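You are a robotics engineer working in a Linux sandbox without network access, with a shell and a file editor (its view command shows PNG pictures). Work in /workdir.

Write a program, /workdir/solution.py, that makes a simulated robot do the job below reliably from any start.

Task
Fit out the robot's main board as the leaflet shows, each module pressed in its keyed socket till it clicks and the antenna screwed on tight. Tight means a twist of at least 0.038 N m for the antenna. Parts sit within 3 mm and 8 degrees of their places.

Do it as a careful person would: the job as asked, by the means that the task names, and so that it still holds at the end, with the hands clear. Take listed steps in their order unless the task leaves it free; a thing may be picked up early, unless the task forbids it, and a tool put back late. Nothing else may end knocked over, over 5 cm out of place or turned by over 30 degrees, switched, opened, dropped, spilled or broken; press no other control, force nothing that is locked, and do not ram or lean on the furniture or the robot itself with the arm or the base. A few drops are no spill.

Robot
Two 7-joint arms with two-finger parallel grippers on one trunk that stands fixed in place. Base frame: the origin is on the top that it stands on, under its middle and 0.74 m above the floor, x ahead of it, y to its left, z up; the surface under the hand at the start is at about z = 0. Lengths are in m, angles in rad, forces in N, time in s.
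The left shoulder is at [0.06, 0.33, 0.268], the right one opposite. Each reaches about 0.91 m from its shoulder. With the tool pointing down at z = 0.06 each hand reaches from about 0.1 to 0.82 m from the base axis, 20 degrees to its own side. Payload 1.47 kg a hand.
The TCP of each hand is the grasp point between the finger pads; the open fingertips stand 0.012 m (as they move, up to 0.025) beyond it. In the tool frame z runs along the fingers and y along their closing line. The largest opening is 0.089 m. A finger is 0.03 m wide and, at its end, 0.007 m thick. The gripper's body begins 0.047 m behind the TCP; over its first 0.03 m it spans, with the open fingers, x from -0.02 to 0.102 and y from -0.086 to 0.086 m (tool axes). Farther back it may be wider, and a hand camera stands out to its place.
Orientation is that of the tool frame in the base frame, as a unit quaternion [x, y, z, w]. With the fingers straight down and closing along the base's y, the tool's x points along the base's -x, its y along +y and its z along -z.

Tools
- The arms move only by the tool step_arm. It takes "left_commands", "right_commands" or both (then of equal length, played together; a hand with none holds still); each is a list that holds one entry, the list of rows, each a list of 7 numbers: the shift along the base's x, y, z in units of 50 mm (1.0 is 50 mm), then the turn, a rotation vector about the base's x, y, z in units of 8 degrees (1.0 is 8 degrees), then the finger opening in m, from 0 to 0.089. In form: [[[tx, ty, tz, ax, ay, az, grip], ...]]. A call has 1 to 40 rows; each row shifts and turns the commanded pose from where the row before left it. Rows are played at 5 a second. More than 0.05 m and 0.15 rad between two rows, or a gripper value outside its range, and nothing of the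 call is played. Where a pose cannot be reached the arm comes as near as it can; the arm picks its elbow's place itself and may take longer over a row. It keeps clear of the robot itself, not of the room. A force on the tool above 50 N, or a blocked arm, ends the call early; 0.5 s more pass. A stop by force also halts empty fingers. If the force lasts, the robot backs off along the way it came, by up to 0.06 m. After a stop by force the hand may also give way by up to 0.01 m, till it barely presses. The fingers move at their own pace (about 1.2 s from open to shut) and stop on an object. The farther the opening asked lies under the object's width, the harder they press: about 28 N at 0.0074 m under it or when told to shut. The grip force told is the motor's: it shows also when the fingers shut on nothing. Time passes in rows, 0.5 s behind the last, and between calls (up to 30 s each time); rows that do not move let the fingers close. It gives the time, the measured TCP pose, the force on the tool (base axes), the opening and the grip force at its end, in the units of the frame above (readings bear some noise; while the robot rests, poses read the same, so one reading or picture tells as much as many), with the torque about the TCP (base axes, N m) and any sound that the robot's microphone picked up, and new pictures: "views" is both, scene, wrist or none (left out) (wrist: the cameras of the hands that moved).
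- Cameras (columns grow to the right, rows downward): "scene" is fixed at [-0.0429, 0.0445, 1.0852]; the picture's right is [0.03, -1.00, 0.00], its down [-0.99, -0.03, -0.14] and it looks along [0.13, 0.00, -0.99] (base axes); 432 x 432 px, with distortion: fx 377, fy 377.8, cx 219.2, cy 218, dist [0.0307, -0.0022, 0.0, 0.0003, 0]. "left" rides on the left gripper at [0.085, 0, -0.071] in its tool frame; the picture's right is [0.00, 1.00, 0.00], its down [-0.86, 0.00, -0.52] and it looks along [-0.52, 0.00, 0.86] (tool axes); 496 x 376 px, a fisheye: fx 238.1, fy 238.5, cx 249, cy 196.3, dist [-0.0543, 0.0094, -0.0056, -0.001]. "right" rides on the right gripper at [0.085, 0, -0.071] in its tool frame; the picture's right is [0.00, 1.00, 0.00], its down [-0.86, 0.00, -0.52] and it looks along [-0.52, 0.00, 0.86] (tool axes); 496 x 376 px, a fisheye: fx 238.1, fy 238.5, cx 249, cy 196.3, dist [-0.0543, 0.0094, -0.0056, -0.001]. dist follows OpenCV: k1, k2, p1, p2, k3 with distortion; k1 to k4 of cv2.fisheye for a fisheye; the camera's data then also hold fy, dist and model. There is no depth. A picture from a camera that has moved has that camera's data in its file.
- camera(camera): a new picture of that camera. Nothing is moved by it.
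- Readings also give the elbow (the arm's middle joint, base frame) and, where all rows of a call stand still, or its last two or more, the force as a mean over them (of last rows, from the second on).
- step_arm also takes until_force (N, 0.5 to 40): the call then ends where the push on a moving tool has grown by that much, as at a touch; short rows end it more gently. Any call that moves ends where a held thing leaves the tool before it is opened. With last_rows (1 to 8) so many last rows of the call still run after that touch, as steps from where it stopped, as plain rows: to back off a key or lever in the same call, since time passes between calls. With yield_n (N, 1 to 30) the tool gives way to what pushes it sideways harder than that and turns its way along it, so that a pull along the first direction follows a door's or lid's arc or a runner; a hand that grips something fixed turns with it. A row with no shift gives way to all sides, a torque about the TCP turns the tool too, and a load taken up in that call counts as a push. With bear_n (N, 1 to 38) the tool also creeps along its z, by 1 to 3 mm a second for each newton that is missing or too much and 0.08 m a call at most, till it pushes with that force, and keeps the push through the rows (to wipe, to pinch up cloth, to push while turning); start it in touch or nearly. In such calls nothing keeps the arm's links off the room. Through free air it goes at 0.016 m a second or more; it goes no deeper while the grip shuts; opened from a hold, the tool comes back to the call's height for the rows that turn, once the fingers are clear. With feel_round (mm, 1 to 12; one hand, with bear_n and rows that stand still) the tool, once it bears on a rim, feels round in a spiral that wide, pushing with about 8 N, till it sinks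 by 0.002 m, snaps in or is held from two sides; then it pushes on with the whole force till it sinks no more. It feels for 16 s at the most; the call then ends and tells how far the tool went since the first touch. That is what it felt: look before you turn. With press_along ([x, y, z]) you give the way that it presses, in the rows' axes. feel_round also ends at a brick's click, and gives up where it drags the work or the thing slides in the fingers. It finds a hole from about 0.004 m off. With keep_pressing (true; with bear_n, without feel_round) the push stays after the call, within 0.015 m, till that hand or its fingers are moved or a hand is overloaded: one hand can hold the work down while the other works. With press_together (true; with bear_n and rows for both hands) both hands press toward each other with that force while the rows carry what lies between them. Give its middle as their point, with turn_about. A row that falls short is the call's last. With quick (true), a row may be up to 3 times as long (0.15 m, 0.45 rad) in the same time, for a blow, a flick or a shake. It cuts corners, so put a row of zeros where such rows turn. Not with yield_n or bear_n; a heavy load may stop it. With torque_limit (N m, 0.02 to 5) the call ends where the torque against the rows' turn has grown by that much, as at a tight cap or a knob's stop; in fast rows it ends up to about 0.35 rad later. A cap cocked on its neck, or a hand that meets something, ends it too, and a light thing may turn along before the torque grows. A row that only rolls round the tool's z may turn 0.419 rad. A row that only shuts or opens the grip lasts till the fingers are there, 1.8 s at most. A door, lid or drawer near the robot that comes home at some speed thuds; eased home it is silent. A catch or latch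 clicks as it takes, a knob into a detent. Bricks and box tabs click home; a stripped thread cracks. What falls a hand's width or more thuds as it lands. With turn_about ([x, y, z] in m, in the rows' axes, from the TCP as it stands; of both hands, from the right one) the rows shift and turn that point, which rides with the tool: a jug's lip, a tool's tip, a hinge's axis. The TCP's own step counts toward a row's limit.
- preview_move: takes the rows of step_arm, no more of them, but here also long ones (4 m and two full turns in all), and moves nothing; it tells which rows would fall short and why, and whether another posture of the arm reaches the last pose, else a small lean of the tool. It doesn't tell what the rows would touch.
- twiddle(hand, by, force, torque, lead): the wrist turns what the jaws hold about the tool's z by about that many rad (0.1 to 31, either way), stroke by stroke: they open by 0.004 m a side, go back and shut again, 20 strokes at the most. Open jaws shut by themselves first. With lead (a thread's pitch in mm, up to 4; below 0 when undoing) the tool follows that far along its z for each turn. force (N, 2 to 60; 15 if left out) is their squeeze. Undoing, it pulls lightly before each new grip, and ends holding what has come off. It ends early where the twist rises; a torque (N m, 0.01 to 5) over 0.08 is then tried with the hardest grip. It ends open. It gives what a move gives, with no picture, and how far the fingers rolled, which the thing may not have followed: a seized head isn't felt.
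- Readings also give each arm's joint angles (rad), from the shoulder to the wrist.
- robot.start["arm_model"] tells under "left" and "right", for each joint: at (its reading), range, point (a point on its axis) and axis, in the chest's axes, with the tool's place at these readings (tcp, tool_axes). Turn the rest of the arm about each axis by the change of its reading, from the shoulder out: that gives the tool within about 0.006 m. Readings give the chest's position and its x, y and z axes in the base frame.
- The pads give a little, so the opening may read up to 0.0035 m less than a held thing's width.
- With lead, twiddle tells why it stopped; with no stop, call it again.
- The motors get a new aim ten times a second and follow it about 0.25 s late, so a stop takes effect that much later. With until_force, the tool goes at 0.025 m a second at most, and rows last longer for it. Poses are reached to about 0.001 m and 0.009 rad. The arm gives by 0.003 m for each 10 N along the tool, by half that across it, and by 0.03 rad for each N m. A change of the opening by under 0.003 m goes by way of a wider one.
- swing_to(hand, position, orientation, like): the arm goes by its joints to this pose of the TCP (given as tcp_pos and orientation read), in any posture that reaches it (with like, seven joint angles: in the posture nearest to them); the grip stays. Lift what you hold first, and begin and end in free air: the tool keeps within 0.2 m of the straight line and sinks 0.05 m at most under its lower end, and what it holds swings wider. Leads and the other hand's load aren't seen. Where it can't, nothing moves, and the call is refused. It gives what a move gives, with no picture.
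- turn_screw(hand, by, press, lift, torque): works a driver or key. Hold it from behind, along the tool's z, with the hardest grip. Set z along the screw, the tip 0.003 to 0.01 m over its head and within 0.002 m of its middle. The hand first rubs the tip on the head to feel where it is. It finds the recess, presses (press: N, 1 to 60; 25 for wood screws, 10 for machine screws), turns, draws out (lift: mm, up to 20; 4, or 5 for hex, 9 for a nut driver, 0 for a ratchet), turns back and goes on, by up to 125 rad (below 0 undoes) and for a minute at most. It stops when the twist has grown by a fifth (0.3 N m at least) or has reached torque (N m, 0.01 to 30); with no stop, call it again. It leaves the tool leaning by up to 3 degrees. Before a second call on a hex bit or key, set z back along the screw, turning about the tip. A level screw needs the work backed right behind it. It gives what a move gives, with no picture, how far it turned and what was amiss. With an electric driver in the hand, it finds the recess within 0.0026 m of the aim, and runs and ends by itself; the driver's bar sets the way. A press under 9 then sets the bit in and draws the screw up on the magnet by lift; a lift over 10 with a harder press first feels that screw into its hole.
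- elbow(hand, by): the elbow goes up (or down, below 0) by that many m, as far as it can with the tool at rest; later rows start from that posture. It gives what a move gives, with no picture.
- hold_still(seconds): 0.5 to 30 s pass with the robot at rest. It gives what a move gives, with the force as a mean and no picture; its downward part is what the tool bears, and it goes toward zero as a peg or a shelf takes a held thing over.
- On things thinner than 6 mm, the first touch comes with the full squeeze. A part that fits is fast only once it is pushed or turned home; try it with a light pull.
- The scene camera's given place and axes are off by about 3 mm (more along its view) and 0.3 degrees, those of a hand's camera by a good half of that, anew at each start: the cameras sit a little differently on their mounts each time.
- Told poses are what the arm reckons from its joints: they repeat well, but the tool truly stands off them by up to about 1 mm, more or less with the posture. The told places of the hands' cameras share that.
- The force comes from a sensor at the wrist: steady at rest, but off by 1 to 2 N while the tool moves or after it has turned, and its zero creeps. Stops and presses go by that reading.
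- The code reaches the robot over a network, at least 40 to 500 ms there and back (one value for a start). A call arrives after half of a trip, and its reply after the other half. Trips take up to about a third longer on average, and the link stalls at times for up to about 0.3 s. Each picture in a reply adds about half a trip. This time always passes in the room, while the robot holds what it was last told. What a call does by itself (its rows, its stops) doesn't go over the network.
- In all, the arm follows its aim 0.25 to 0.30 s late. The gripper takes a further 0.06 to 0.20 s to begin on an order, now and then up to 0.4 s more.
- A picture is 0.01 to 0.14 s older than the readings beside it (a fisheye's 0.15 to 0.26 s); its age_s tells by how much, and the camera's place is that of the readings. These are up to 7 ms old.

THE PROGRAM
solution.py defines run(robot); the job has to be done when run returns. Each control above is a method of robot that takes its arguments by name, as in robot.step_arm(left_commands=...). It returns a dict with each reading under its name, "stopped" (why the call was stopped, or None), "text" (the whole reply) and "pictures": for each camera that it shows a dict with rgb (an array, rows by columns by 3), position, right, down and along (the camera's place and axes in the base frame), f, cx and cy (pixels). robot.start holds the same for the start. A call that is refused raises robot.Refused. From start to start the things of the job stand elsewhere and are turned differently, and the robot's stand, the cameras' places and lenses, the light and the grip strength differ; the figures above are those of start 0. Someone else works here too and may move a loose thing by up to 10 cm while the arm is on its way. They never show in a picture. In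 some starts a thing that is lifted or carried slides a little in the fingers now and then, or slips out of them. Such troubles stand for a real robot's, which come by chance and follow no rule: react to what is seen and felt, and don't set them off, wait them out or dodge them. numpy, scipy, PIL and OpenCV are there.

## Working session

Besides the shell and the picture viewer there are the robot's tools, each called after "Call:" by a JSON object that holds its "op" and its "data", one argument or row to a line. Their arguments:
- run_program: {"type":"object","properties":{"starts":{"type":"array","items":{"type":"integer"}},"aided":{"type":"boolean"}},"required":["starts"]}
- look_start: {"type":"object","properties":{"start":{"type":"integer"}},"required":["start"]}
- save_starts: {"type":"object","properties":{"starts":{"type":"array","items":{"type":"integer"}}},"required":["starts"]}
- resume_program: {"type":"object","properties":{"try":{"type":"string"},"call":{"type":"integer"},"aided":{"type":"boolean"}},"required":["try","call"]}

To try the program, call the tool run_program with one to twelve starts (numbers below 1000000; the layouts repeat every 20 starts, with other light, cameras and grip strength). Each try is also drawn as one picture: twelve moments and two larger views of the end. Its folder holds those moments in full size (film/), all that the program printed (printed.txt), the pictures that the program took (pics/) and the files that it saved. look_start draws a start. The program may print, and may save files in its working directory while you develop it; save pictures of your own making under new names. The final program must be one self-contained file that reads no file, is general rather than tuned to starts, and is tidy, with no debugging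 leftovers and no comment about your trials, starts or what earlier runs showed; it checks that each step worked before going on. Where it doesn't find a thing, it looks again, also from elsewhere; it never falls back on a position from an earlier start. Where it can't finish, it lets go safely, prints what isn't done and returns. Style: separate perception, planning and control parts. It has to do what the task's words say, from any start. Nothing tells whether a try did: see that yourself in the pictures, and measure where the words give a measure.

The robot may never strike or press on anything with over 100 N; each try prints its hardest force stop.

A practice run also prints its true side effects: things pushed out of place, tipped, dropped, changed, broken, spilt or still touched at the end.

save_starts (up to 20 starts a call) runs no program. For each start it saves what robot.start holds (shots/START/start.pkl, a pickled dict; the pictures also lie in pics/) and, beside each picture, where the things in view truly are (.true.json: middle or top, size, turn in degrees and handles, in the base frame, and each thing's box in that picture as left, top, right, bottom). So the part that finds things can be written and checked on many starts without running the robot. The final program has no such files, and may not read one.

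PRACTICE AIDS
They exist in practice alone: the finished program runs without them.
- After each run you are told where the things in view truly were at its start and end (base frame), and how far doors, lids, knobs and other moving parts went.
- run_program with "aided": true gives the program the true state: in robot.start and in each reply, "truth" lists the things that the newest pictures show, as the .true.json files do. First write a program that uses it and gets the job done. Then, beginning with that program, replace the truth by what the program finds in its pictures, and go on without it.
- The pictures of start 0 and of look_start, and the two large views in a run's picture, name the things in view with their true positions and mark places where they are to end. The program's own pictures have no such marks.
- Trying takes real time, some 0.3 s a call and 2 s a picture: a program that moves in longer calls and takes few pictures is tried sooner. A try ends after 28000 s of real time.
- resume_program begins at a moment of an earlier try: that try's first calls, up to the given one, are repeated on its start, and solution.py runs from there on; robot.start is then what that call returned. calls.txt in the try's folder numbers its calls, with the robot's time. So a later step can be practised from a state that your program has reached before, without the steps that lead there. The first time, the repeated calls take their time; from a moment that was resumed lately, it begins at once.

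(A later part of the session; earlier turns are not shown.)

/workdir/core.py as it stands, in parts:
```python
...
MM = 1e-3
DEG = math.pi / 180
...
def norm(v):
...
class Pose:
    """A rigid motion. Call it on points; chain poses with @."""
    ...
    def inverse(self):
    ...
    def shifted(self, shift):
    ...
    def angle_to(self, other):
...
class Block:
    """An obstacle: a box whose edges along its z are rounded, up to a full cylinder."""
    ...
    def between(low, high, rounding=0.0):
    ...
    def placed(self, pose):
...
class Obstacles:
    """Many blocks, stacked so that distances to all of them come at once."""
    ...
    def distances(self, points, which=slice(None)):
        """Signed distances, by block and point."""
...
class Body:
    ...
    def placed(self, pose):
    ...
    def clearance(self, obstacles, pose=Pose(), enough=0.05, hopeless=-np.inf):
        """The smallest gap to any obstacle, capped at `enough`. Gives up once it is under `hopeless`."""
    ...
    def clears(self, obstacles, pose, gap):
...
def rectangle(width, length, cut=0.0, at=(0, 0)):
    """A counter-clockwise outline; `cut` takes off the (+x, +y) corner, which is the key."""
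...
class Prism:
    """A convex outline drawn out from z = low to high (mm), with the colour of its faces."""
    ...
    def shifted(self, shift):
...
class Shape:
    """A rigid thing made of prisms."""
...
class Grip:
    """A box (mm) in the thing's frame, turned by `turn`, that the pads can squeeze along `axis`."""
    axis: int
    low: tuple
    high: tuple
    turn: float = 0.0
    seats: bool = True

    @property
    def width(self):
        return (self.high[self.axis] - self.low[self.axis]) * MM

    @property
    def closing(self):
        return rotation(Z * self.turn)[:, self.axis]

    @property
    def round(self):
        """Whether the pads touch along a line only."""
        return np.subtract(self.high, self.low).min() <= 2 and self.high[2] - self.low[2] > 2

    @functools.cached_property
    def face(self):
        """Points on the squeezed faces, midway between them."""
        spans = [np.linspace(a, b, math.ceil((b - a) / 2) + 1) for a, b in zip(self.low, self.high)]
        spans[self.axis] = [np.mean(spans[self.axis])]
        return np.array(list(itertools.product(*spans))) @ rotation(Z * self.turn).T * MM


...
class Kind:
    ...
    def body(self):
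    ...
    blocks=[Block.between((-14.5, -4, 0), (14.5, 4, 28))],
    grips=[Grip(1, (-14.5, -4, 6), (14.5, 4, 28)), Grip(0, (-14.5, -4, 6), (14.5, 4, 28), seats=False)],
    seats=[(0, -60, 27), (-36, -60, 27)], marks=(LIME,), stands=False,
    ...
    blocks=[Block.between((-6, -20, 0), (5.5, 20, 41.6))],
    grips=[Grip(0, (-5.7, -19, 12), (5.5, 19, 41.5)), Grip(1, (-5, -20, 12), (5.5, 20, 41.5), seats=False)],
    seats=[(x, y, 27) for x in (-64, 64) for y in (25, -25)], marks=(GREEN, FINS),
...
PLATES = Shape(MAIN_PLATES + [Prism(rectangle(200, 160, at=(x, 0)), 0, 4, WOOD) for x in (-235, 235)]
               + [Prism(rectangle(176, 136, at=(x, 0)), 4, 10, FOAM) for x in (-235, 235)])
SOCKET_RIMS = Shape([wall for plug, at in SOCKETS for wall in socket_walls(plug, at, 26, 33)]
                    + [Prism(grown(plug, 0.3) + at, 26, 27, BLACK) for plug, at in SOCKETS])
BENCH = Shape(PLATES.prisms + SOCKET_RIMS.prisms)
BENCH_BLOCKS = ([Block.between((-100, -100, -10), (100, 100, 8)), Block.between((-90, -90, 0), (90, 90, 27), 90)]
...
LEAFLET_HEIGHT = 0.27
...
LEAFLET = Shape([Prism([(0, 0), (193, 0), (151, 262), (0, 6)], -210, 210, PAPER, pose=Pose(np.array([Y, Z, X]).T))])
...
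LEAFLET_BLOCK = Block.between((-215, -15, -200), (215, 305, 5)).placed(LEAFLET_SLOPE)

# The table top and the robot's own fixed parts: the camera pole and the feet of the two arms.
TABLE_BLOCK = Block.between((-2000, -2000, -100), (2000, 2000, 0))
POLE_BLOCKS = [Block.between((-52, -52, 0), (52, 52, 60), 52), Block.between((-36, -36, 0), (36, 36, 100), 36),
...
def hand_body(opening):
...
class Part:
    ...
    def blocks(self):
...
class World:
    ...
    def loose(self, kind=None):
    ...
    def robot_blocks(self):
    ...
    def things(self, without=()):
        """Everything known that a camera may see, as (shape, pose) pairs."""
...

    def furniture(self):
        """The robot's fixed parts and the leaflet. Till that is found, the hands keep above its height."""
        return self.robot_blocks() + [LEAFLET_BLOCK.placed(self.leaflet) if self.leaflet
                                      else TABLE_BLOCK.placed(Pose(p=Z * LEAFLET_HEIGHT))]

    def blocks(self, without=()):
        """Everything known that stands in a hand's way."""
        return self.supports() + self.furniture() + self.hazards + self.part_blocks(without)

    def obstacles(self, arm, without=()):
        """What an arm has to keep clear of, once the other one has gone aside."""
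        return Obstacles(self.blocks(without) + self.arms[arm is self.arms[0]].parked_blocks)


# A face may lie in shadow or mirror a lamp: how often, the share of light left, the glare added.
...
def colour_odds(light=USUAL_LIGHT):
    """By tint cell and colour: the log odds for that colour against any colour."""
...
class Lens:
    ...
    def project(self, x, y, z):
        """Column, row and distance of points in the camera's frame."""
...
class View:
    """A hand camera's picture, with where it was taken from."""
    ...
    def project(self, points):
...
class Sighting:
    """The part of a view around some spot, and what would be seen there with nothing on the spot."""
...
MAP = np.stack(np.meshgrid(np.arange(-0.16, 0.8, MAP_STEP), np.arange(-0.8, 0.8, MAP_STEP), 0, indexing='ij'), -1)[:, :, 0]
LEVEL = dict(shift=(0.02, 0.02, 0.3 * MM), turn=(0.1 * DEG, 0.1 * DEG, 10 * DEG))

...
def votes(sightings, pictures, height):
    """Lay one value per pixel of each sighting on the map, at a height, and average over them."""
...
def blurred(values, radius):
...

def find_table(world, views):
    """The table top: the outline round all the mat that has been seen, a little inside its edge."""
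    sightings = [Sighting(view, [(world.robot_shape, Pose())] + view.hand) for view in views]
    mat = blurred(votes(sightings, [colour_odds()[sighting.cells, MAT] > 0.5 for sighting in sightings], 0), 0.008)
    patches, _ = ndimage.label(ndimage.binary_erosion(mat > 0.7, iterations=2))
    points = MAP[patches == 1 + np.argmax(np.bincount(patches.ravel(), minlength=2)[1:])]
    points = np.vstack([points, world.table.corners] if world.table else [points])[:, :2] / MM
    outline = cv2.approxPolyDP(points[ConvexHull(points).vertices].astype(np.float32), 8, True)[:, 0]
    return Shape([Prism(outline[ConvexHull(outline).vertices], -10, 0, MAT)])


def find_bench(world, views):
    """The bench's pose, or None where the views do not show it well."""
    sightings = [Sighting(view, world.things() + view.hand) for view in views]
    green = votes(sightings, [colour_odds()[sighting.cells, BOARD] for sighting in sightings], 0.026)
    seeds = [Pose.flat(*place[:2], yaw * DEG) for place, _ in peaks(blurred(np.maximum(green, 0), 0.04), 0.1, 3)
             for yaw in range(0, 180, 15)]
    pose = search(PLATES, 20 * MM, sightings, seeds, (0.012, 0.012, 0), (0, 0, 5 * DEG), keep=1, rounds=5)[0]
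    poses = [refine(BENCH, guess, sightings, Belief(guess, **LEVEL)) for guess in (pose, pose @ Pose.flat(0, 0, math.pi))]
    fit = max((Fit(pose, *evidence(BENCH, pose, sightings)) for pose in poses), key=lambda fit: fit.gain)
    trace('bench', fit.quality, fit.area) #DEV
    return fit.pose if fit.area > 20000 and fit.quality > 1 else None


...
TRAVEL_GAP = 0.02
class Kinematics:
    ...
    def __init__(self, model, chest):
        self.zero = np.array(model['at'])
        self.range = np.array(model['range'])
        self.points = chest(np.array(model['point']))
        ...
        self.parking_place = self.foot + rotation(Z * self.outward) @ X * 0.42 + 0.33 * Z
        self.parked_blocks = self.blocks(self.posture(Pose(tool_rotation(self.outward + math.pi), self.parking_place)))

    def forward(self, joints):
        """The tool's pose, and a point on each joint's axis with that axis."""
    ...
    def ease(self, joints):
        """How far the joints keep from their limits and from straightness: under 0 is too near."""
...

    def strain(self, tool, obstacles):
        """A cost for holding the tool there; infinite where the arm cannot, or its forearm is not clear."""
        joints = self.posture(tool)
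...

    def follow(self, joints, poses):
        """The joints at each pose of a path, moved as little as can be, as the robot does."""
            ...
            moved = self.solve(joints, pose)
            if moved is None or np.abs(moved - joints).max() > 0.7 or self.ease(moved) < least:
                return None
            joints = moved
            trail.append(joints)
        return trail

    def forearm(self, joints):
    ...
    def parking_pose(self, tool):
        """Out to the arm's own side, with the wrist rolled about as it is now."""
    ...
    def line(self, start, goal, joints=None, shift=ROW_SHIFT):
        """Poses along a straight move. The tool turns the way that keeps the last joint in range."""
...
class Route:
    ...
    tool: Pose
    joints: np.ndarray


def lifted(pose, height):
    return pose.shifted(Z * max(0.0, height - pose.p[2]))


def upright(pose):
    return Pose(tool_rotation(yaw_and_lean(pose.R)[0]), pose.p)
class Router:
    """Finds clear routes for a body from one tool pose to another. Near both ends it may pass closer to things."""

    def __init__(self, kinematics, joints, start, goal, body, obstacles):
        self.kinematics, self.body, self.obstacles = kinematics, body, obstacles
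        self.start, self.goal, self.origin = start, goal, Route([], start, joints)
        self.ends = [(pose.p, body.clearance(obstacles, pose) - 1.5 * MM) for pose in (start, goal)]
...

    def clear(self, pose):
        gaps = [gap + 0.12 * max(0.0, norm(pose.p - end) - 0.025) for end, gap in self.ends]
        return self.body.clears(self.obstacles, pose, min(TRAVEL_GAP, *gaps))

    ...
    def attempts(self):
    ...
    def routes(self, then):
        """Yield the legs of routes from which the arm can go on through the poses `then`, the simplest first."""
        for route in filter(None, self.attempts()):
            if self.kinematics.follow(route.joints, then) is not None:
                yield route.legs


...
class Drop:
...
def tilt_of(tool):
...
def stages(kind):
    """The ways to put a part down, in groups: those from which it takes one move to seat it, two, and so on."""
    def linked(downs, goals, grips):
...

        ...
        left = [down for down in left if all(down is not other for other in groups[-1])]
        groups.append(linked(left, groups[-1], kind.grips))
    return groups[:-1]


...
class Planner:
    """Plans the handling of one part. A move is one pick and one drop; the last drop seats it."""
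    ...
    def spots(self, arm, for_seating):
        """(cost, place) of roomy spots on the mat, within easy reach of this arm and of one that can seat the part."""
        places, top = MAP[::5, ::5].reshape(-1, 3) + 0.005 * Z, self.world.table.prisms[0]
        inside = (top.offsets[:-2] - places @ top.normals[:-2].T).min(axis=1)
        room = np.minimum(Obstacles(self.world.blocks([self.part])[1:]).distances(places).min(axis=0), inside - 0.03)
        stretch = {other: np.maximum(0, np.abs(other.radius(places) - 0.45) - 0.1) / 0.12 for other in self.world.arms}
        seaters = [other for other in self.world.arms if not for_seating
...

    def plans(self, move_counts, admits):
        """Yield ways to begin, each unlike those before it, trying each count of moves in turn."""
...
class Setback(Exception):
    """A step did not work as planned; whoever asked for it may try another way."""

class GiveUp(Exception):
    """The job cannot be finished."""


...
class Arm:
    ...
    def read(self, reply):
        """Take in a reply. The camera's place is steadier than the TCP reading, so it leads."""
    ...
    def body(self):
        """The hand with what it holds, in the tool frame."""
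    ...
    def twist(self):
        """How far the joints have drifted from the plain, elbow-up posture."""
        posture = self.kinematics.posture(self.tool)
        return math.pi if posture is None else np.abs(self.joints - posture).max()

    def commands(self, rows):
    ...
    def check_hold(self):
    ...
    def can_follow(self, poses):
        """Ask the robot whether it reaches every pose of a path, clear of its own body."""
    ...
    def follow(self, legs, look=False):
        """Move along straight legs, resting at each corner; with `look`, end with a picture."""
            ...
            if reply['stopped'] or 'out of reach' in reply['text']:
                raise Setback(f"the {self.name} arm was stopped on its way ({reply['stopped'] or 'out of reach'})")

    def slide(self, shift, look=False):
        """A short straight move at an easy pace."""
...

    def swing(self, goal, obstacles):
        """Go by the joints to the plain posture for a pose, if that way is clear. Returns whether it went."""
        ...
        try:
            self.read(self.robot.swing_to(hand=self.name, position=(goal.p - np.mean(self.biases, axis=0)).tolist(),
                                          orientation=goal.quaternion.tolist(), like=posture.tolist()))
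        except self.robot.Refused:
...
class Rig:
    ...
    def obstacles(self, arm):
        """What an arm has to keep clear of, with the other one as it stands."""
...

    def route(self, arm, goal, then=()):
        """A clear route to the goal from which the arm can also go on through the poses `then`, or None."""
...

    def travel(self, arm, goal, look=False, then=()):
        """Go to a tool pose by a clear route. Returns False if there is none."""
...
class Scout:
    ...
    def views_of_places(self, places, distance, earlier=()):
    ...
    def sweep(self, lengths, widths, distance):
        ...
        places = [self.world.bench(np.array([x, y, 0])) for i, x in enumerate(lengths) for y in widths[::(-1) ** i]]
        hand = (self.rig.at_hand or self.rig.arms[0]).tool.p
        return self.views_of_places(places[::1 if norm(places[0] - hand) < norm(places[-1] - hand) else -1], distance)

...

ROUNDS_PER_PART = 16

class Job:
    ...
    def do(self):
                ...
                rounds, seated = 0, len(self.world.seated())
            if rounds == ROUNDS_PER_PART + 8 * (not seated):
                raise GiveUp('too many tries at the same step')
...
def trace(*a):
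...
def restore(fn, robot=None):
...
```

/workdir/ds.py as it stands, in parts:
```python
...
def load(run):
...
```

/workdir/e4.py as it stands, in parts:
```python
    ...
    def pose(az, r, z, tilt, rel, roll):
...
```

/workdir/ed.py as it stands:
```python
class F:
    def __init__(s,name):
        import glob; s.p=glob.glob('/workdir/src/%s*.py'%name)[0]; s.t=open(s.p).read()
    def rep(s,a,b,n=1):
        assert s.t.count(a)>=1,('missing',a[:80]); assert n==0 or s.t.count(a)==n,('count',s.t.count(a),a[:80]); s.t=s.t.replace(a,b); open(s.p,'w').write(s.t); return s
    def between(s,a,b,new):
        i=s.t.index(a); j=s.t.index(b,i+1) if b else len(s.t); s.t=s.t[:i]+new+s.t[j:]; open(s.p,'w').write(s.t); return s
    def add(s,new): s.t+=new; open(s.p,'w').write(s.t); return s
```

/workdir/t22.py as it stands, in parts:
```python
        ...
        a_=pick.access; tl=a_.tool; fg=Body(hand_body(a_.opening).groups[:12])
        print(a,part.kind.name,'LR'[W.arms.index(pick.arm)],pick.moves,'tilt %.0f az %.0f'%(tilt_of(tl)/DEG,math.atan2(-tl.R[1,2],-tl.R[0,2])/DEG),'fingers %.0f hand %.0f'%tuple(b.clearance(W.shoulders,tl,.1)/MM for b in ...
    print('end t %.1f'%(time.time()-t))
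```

View /workdir/v/a.png

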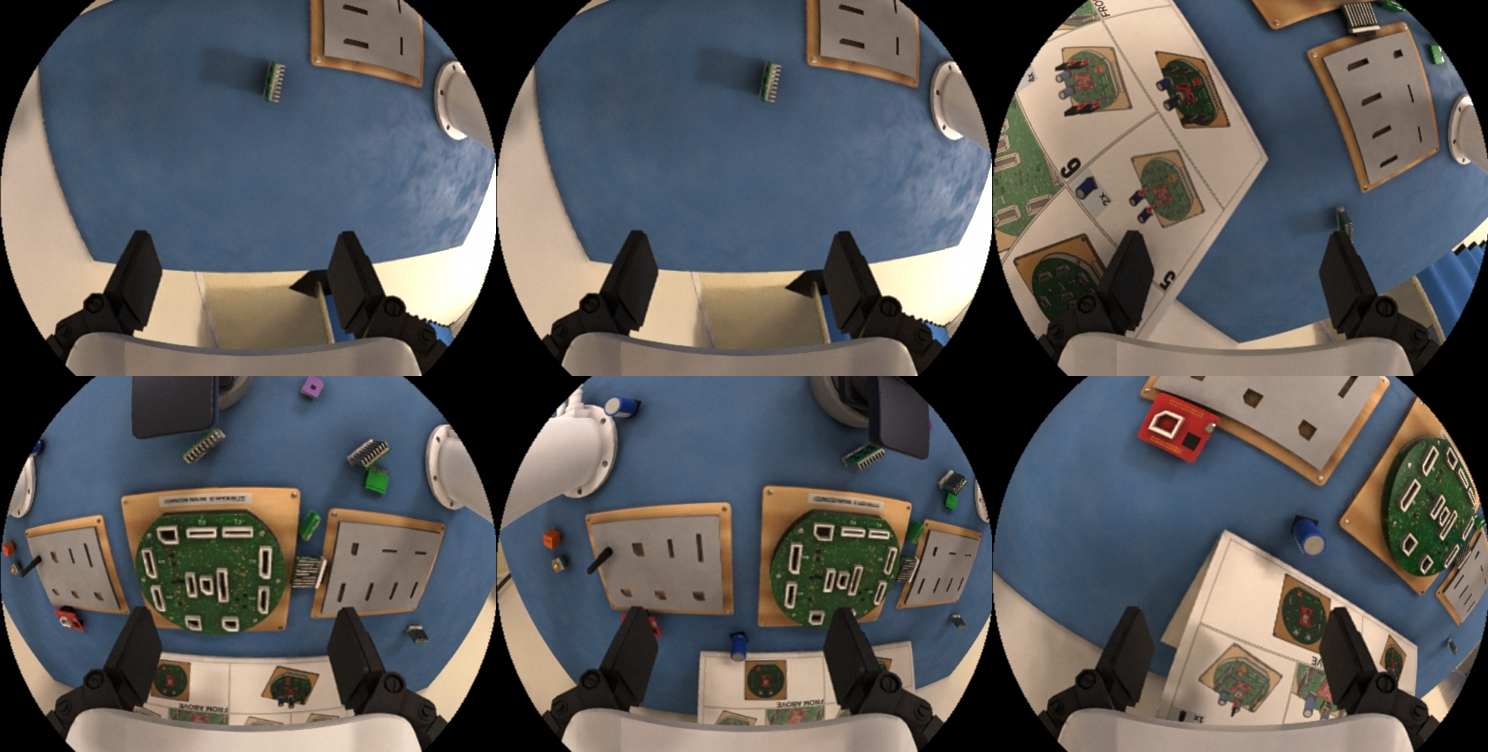

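```bash
cd /workdir; python3 - <<'E'
from core import *
import json
job,_,T=restore('runs/036_start2/ck_0175.pkl'); W=job.world
out=[]
for n in ('034','036'):
    p=json.load(open('runs/036_start2/pics/%s_left.json'%n)); p['rgb']=cv2.imread('runs/036_start2/pics/%s_left.png'%n)[...,::-1]
    v=View(p,0.0888,np.median(job.rig.arms[0].mount_errors,axis=0))
    g=np.stack(np.meshgrid(np.arange(-110,110,.25),np.arange(-50,-110,-.25),8,indexing='xy'),-1)[:,:,0]*MM
    c,r,_=v.project(W.bench(g)); im=cv2.remap(np.ascontiguousarray(p['rgb'][...,::-1]),c.astype(np.float32),r.astype(np.float32),cv2.INTER_CUBIC)
    for x in range(-100,101,20): cv2.putText(im,str(x),((x+110)*4-10,235),0,.4,(255,255,255)); cv2.line(im,((x+110)*4,215),((x+110)*4,222),(255,255,255))
    for y in range(-60,-101,-10): cv2.putText(im,str(y),(0,(-50-y)*4+4),0,.4,(255,255,255))
    out.append(im)
cv2.imwrite('v/a.png',np.vstack(out))
E
```

```text
(no output)
```

View /workdir/v/a.png

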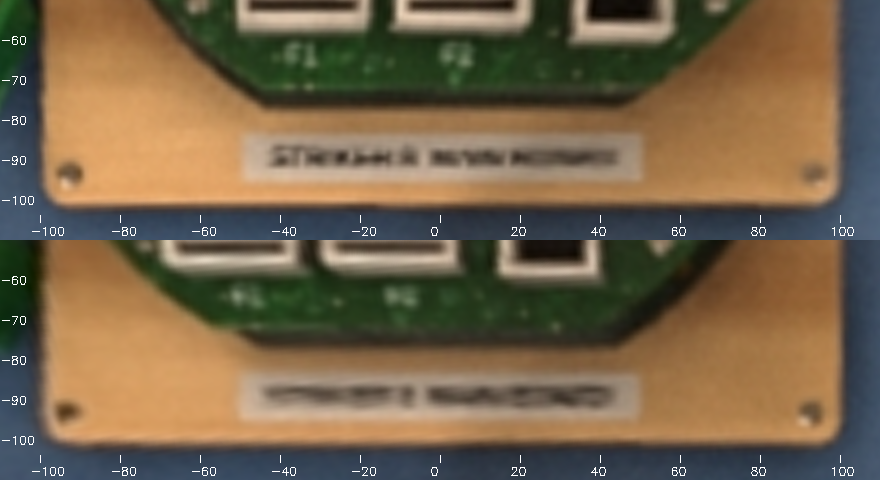

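```bash
cd /workdir; python3 - <<'E'
from ed import F
F('20').rep('''    """A box (mm) in the thing's frame, turned by `turn`, that the pads can squeeze along `axis`."""''',
'''    """A box (mm) in the thing's frame, turned by `turn`, that the pads can squeeze along `axis`.
    Held so, the thing can be pressed home if the grip `seats`, and turned over if it `tips`."""''').rep('''    seats: bool = True

    @property
    def width''','''    seats: bool = True
    tips: bool = True

    @property
    def width''').rep('''Grip(0, (-14.5, -4, 6), (14.5, 4, 28), seats=False)],''','''Grip(0, (-14.5, -4, 6), (14.5, 4, 28), seats=False),
           Grip(2, (-12, -2.5, 0), (12, 2.5, 28), seats=False, tips=False)],''').rep('''Grip(1, (-5, -20, 12), (5.5, 20, 41.5), seats=False)],''','''Grip(1, (-5, -20, 12), (5.5, 20, 41.5), seats=False),
           Grip(2, (-3, -15, 0), (3, 15, 41.5), seats=False)],''').rep('''BENCH = Shape(PLATES.prisms + SOCKET_RIMS.prisms)''','''NAME_PLATE = Prism(rectangle(102, 14, at=(0, -89)), 7, 8.1, UNKNOWN)
BENCH = Shape(PLATES.prisms + SOCKET_RIMS.prisms + [NAME_PLATE])''').rep('''# The table top and the robot's own fixed parts: the camera pole and the feet of the two arms.
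TABLE_BLOCK = Block.between((-2000, -2000, -100), (2000, 2000, 0))''','''# The table top, the wall behind it, and the robot's own fixed parts: the camera pole and the arms' feet.
TABLE_BLOCK = Block.between((-2000, -2000, -100), (2000, 2000, 0))
WALL_BLOCK = Block.between((20, -2000, -1000), (1000, 2000, 2000))
ROOM_AHEAD = 0.63''')
F('25').between('''    def furniture(self):''','''    def blocks(self, without=()):''','''    def furniture(self):
        """The robot's fixed parts, the leaflet and the wall. Till the leaflet is found, the hands keep above
        its height; the wall is taken to stand right behind the farthest thing seen."""
        seen = [self.table.corners[:, 0].max() if self.table else ROOM_AHEAD]
        seen += [self.leaflet(LEAFLET.corners)[:, 0].max()] if self.leaflet else []
        leaflet = LEAFLET_BLOCK.placed(self.leaflet) if self.leaflet else TABLE_BLOCK.placed(Pose(p=Z * LEAFLET_HEIGHT))
        return self.robot_blocks() + [leaflet, WALL_BLOCK.placed(Pose(p=X * max(seen)))]

    def inside(self, points):
        """How far points lie inside the table's edge."""
        top = self.table.prisms[0]
        return (top.offsets[:-2] - points @ top.normals[:-2].T).min(axis=-1)

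''')
F('34').between('''def find_table(world, views):''','''def find_bench(''','''def find_table(world, views):
    """The table top: the outline round the bench and all the mat joined to it, a little inside its edge."""
    sightings = [Sighting(view, [(world.robot_shape, Pose())] + view.hand) for view in views]
    mat = blurred(votes(sightings, [colour_odds()[sighting.cells, MAT] > 0.5 for sighting in sightings], 0), 0.008)
    bench = (np.abs(world.bench.inverse(MAP)) < np.abs(PLATES.corners).max(axis=0) + 0.03).all(axis=-1)
    patches, _ = ndimage.label(ndimage.binary_erosion(mat > 0.7, iterations=2) | bench)
    points = MAP[patches == patches[bench][0]]
    points = np.vstack([points, world.table.corners] if world.table else [points])[:, :2] / MM
    outline = cv2.approxPolyDP(points[ConvexHull(points).vertices].astype(np.float32), 8, True)[:, 0]
    return Shape([Prism(outline[ConvexHull(outline).vertices], -10, 0, MAT)])


''')
F('55').rep('''groups.append(linked(left, groups[-1], kind.grips))''','''groups.append(linked(left, groups[-1], [grip for grip in kind.grips if grip.tips]))''').rep('''        places, top = MAP[::5, ::5].reshape(-1, 3) + 0.005 * Z, self.world.table.prisms[0]
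        inside = (top.offsets[:-2] - places @ top.normals[:-2].T).min(axis=1)
        room = np.minimum(Obstacles(self.world.blocks([self.part])[1:]).distances(places).min(axis=0), inside - 0.03)
''','''        places = COARSE_MAP + 0.005 * Z
        room = np.minimum(Obstacles(self.world.blocks([self.part])[1:]).distances(places).min(axis=0),
                          self.world.inside(places) - 0.06)
''')
F('34').rep('''LEVEL = dict(''','''COARSE_MAP = MAP[::5, ::5].reshape(-1, 3)
LEVEL = dict(''')
F('50').rep('''        self.parked_blocks = self.blocks(''','''        self.barred = []
        self.parked_blocks = self.blocks(''').rep('''    def strain(self, tool, obstacles):''','''    def twist(self, joints):
        """How far the joints have drifted from the plain, elbow-up posture."""
        posture = self.posture(self.forward(joints)[0])
        return math.pi if posture is None else np.abs(joints - posture).max()

    def strain(self, tool, obstacles):''').rep('''            if moved is None or np.abs(moved - joints).max() > 0.7 or self.ease(moved) < least:
                return None
''','''            if moved is None or np.abs(moved - joints).max() > 0.7 or self.ease(moved) < least:
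                return None
            if any(norm(pose.p - bar.p) < 0.025 and pose.angle_to(bar) < 10 * DEG for bar in self.barred):
                return None
''').rep('''    joints: np.ndarray


def lifted''','''    joints: np.ndarray

    @property
    def poses(self):
        return [pose for leg in self.legs for pose in leg]


def lifted''').rep('''    """Finds clear routes for a body from one tool pose to another. Near both ends it may pass closer to things."""

    def __init__(self, kinematics, joints, start, goal, body, obstacles):
        self.kinematics, self.body, self.obstacles = kinematics, body, obstacles
''','''    """Finds clear routes for a body from one tool pose to another, through places that are `allowed`.
    Near both ends it may pass closer to things."""

    def __init__(self, kinematics, joints, start, goal, body, obstacles, allowed):
        self.kinematics, self.body, self.obstacles, self.allowed = kinematics, body, obstacles, allowed
''').rep('''        return self.body.clears(self.obstacles, pose, min(TRAVEL_GAP, *gaps))''','''        return self.allowed(pose.p) and self.body.clears(self.obstacles, pose, min(TRAVEL_GAP, *gaps))''').rep('''        """Yield the legs of routes from which the arm can go on through the poses `then`, the simplest first."""
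        for route in filter(None, self.attempts()):
            if self.kinematics.follow(route.joints, then) is not None:
                yield route.legs
''','''        """Yield routes from which the arm can go on through the poses `then`, the simplest first."""
        for route in filter(None, self.attempts()):
            if self.kinematics.follow(route.joints, then) is not None:
                yield route

    def can_swing(self, posture):
        """Whether the way is clear if the joints go evenly to a posture."""
        trail = np.linspace(self.origin.joints, posture, 40)
        poses = [self.kinematics.forward(joints)[0] for joints in trail]
        return (all(self.allowed(pose.p) and self.body.clears(self.obstacles, pose, TRAVEL_GAP - 3 * MM) for pose in poses)
                and all(self.kinematics.forearm(joints).clears(self.obstacles, Pose(), 0.0) for joints in trail))
''')
F('70').rep('''class GiveUp(Exception):''','''class Blocked(Setback):
    """An arm was stopped on its way."""


class GiveUp(Exception):''').rep('''        """How far the joints have drifted from the plain, elbow-up posture."""
        posture = self.kinematics.posture(self.tool)
        return math.pi if posture is None else np.abs(self.joints - posture).max()
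''','''        return self.kinematics.twist(self.joints)
''').rep('''raise Setback(f"the {self.name} arm was stopped''','''raise Blocked(f"the {self.name} arm was stopped''').rep('''    def slide(self, shift, look=False):''','''    def back_off(self, path):
        """After a stop on a path: go back along it a little, and keep away from the pose that lay ahead."""
        reached = int(np.argmin([norm(pose.p - self.tool.p) + 0.1 * pose.angle_to(self.tool) for pose in path]))
        self.kinematics.barred = self.kinematics.barred[-2:] + path[:reached + 2][-1:]
        self.follow([self.kinematics.line(self.tool, path[max(reached - 1, 0)], shift=0.012)])

    def slide(self, shift, look=False):''').between('''    def swing(self, goal, obstacles):''','''        try:
            self.read(self.robot.swing_to''','''    def raise_elbow(self):
        self.read(self.robot.elbow(hand=self.name, by=0.3))
        self.check_hold()

    def swing(self, goal, posture):
        """Go by the joints to a pose, in that posture. Returns whether the robot did so."""
''')
F('75').between('''    def route(self, arm, goal, then=()):''','''    def travel(self''','''    def router(self, arm, goal):
        """What is carried may slip, so it stays over the table."""
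        world = self.world
        margin = arm.held and min(0.1, world.inside(arm.tool.p), world.inside(goal.p)) - 0.02
        return Router(arm.kinematics, arm.joints, arm.tool, goal, arm.body, self.obstacles(arm),
                      lambda place: not arm.held or world.inside(place) > margin)

    def route(self, arm, goal, then=()):
        """A clear route to the goal from which the arm can also go on through the poses `then`, or None."""
        for route in itertools.islice(self.router(arm, goal).routes(then), 5):
            poses = route.poses + list(then)
            if not poses or arm.can_follow(poses):
                return route
        return None

    def drive(self, arm, route, look=False):
        path = [arm.tool] + route.poses
        try:
            arm.follow(route.legs, look)
        except Blocked:
            arm.back_off(path)
            raise

    def swing(self, arm, goals):
        """Go by the joints to the plain posture for the first goal that can be reached so. Returns whether one could."""
        postures = ((goal, arm.kinematics.posture(goal)) for goal in goals)
        return any(posture is not None and self.router(arm, goal).can_swing(posture) and arm.swing(goal, posture)
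                   for goal, posture in postures)

    def untwist(self, arm):
        """The elbow drifts aside over many moves: bring it back up, where there is room for that."""
        for lift in (0.0, 0.07, 0.1)[:2 if arm.held else 3]:
            route = self.route(arm, arm.tool.shifted(lift * Z))
            if route and route.legs:
                self.drive(arm, route)
            if self.swing(arm, (arm.tool, upright(arm.tool))):
                return
        if arm.held or not self.swing(arm, [arm.kinematics.parking_pose(arm.tool)]):
            arm.raise_elbow()

    def go(self, arm, goal, look=False, then=()):
        far = norm(goal.p - arm.tool.p) > 0.03
        if far and arm.twist > 0.7:
            self.untwist(arm)
        route = self.route(arm, goal, then)
        if not route and arm.twist > 0.2:
            self.untwist(arm)
            route = self.route(arm, goal, then)
        if far and route and arm.kinematics.twist(route.joints) > 1.8:
            if self.swing(arm, [lifted(goal, height) for height in (0.18, 0.3)]):
                route = self.route(arm, goal, then)
        if route:
            self.drive(arm, route, look)
        trace('go', arm.name, goal.p, 'legs', route and [len(leg) for leg in route.legs], 'twist %.2f' % arm.twist) #DEV
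        return bool(route)

    def park(self, arm):
        """Send an arm aside. Returns whether it is there."""
        if not arm.parked:
            goal = arm.kinematics.parking_pose(arm.tool)
            if not self.go(arm, goal):
                self.swing(arm, [goal])
        if arm.parked and arm.twist > 0.4:
            self.swing(arm, [arm.tool])
        return arm.parked

''')
F('78').rep('''        hand = (self.rig.at_hand or self.rig.arms[0]).tool.p
        return self.views_of_places(''','''        free = COARSE_MAP[Obstacles(self.world.robot_blocks()).distances(COARSE_MAP).min(axis=0) > 0.06]
        places = [free[np.argmin(np.linalg.norm(free - place, axis=1))] for place in places]
        hand = (self.rig.at_hand or self.rig.arms[0]).tool.p
        return self.views_of_places(''')
F('90').rep('ROUNDS_PER_PART = 16','ROUNDS_PER_PART = 45').rep('if rounds == ROUNDS_PER_PART + 8 * (not seated):','if rounds == ROUNDS_PER_PART:')
E
python3 build.py; python3 - <<'E'
from core import *
for a in ('036_start14/ck_0239.pkl','036_start16/ck_0371.pkl'):
    job,_,T=restore('runs/'+a); W=job.world; part=W.loose(job.step)[0]
    for k in W.arms: k.barred=[]
    print([len(g) for g in stages(part.kind)])
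    def adm(k,a): return hand_body(a.opening).clearance(W.shoulders,a.tool)>0.01
    t=time.time()
    for pick in itertools.islice(Planner(W,part).plans((1,2,3,4),adm),3):
        a_=pick.access; tl=a_.tool
        print(a,part.kind.name,'LR'[W.arms.index(pick.arm)],pick.moves,'axis',pick.grasp.grip.axis,'tilt %.0f az %.0f'%(tilt_of(tl)/DEG,math.atan2(-tl.R[1,2],-tl.R[0,2])/DEG),tl.p,a_.opening,a_.way_out/MM,'t %.1f'%(time.time()-t))
    print('end t %.1f'%(time.time()-t))
E
```

```text
2753 lines
[2, 1, 2]
036_start14/ck_0239.pkl fuse R 4 axis 2 tilt 0 az -122 [0.2046 0.2391 0.0264] 0.042 [ 0. -0. 20.] t 1.2
036_start14/ck_0239.pkl fuse R 4 axis 2 tilt 0 az -122 [0.2046 0.2391 0.0264] 0.042 [ 0. -0. 20.] t 1.5
end t 1.5
[1, 3, 1]
036_start16/ck_0371.pkl driver card L 3 axis 2 tilt 8 az -89 [ 0.1536 -0.1266  0.029 ] 0.0555 [-0.0148 -0.0003 20.1942] t 1.2
036_start16/ck_0371.pkl driver card R 3 axis 2 tilt 7 az 92 [ 0.1534 -0.1205  0.0323] 0.0555 [-0.0146 -0.0003 20.    ] t 1.8
036_start16/ck_0371.pkl driver card R 3 axis 2 tilt 37 az 91 [ 0.1534 -0.1176  0.0311] 0.0555 [-0.015  -0.0003 20.4291] t 2.3
end t 2.3
```

```bash
cd /workdir; ls STOP 2>/dev/null; grep -n "barred\|def can_swing\|def inside" src/*.py | cut -c1-110; python3 build.py dev; python3 - <<'E'
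from core import *
job,_,T=restore('runs/036_start2/ck_0175.pkl'); W=job.world
for k in W.arms: k.barred=[]
print([np.round(b.pose.p-b.half,3) for b in W.furniture()][-1], W.inside(np.array([.3,.1,.1])))
arm=job.rig.arms[0]; r=job.rig.router(arm,arm.tool.shifted(X*.2+Z*.05)); print(next(r.routes(())).tool.p, r.can_swing(arm.joints))
E
```

```text
src/25_world.py:89:    def inside(self, points):
src/50_motion_planning.py:26:        self.barred = []
src/50_motion_planning.py:95:            if any(norm(pose.p - bar.p) < 0.025 and pose.angle_to(bar) < 10 * DEG
src/50_motion_planning.py:233:    def can_swing(self, posture):
src/70_arm.py:137:        self.kinematics.barred = self.kinematics.barred[-2:] + path[:reached + 2][-1:]
2753 lines
[ 0.688 -2.    -1.   ] 0.17217649999238283
[0.2884 0.1575 0.1279] True
```

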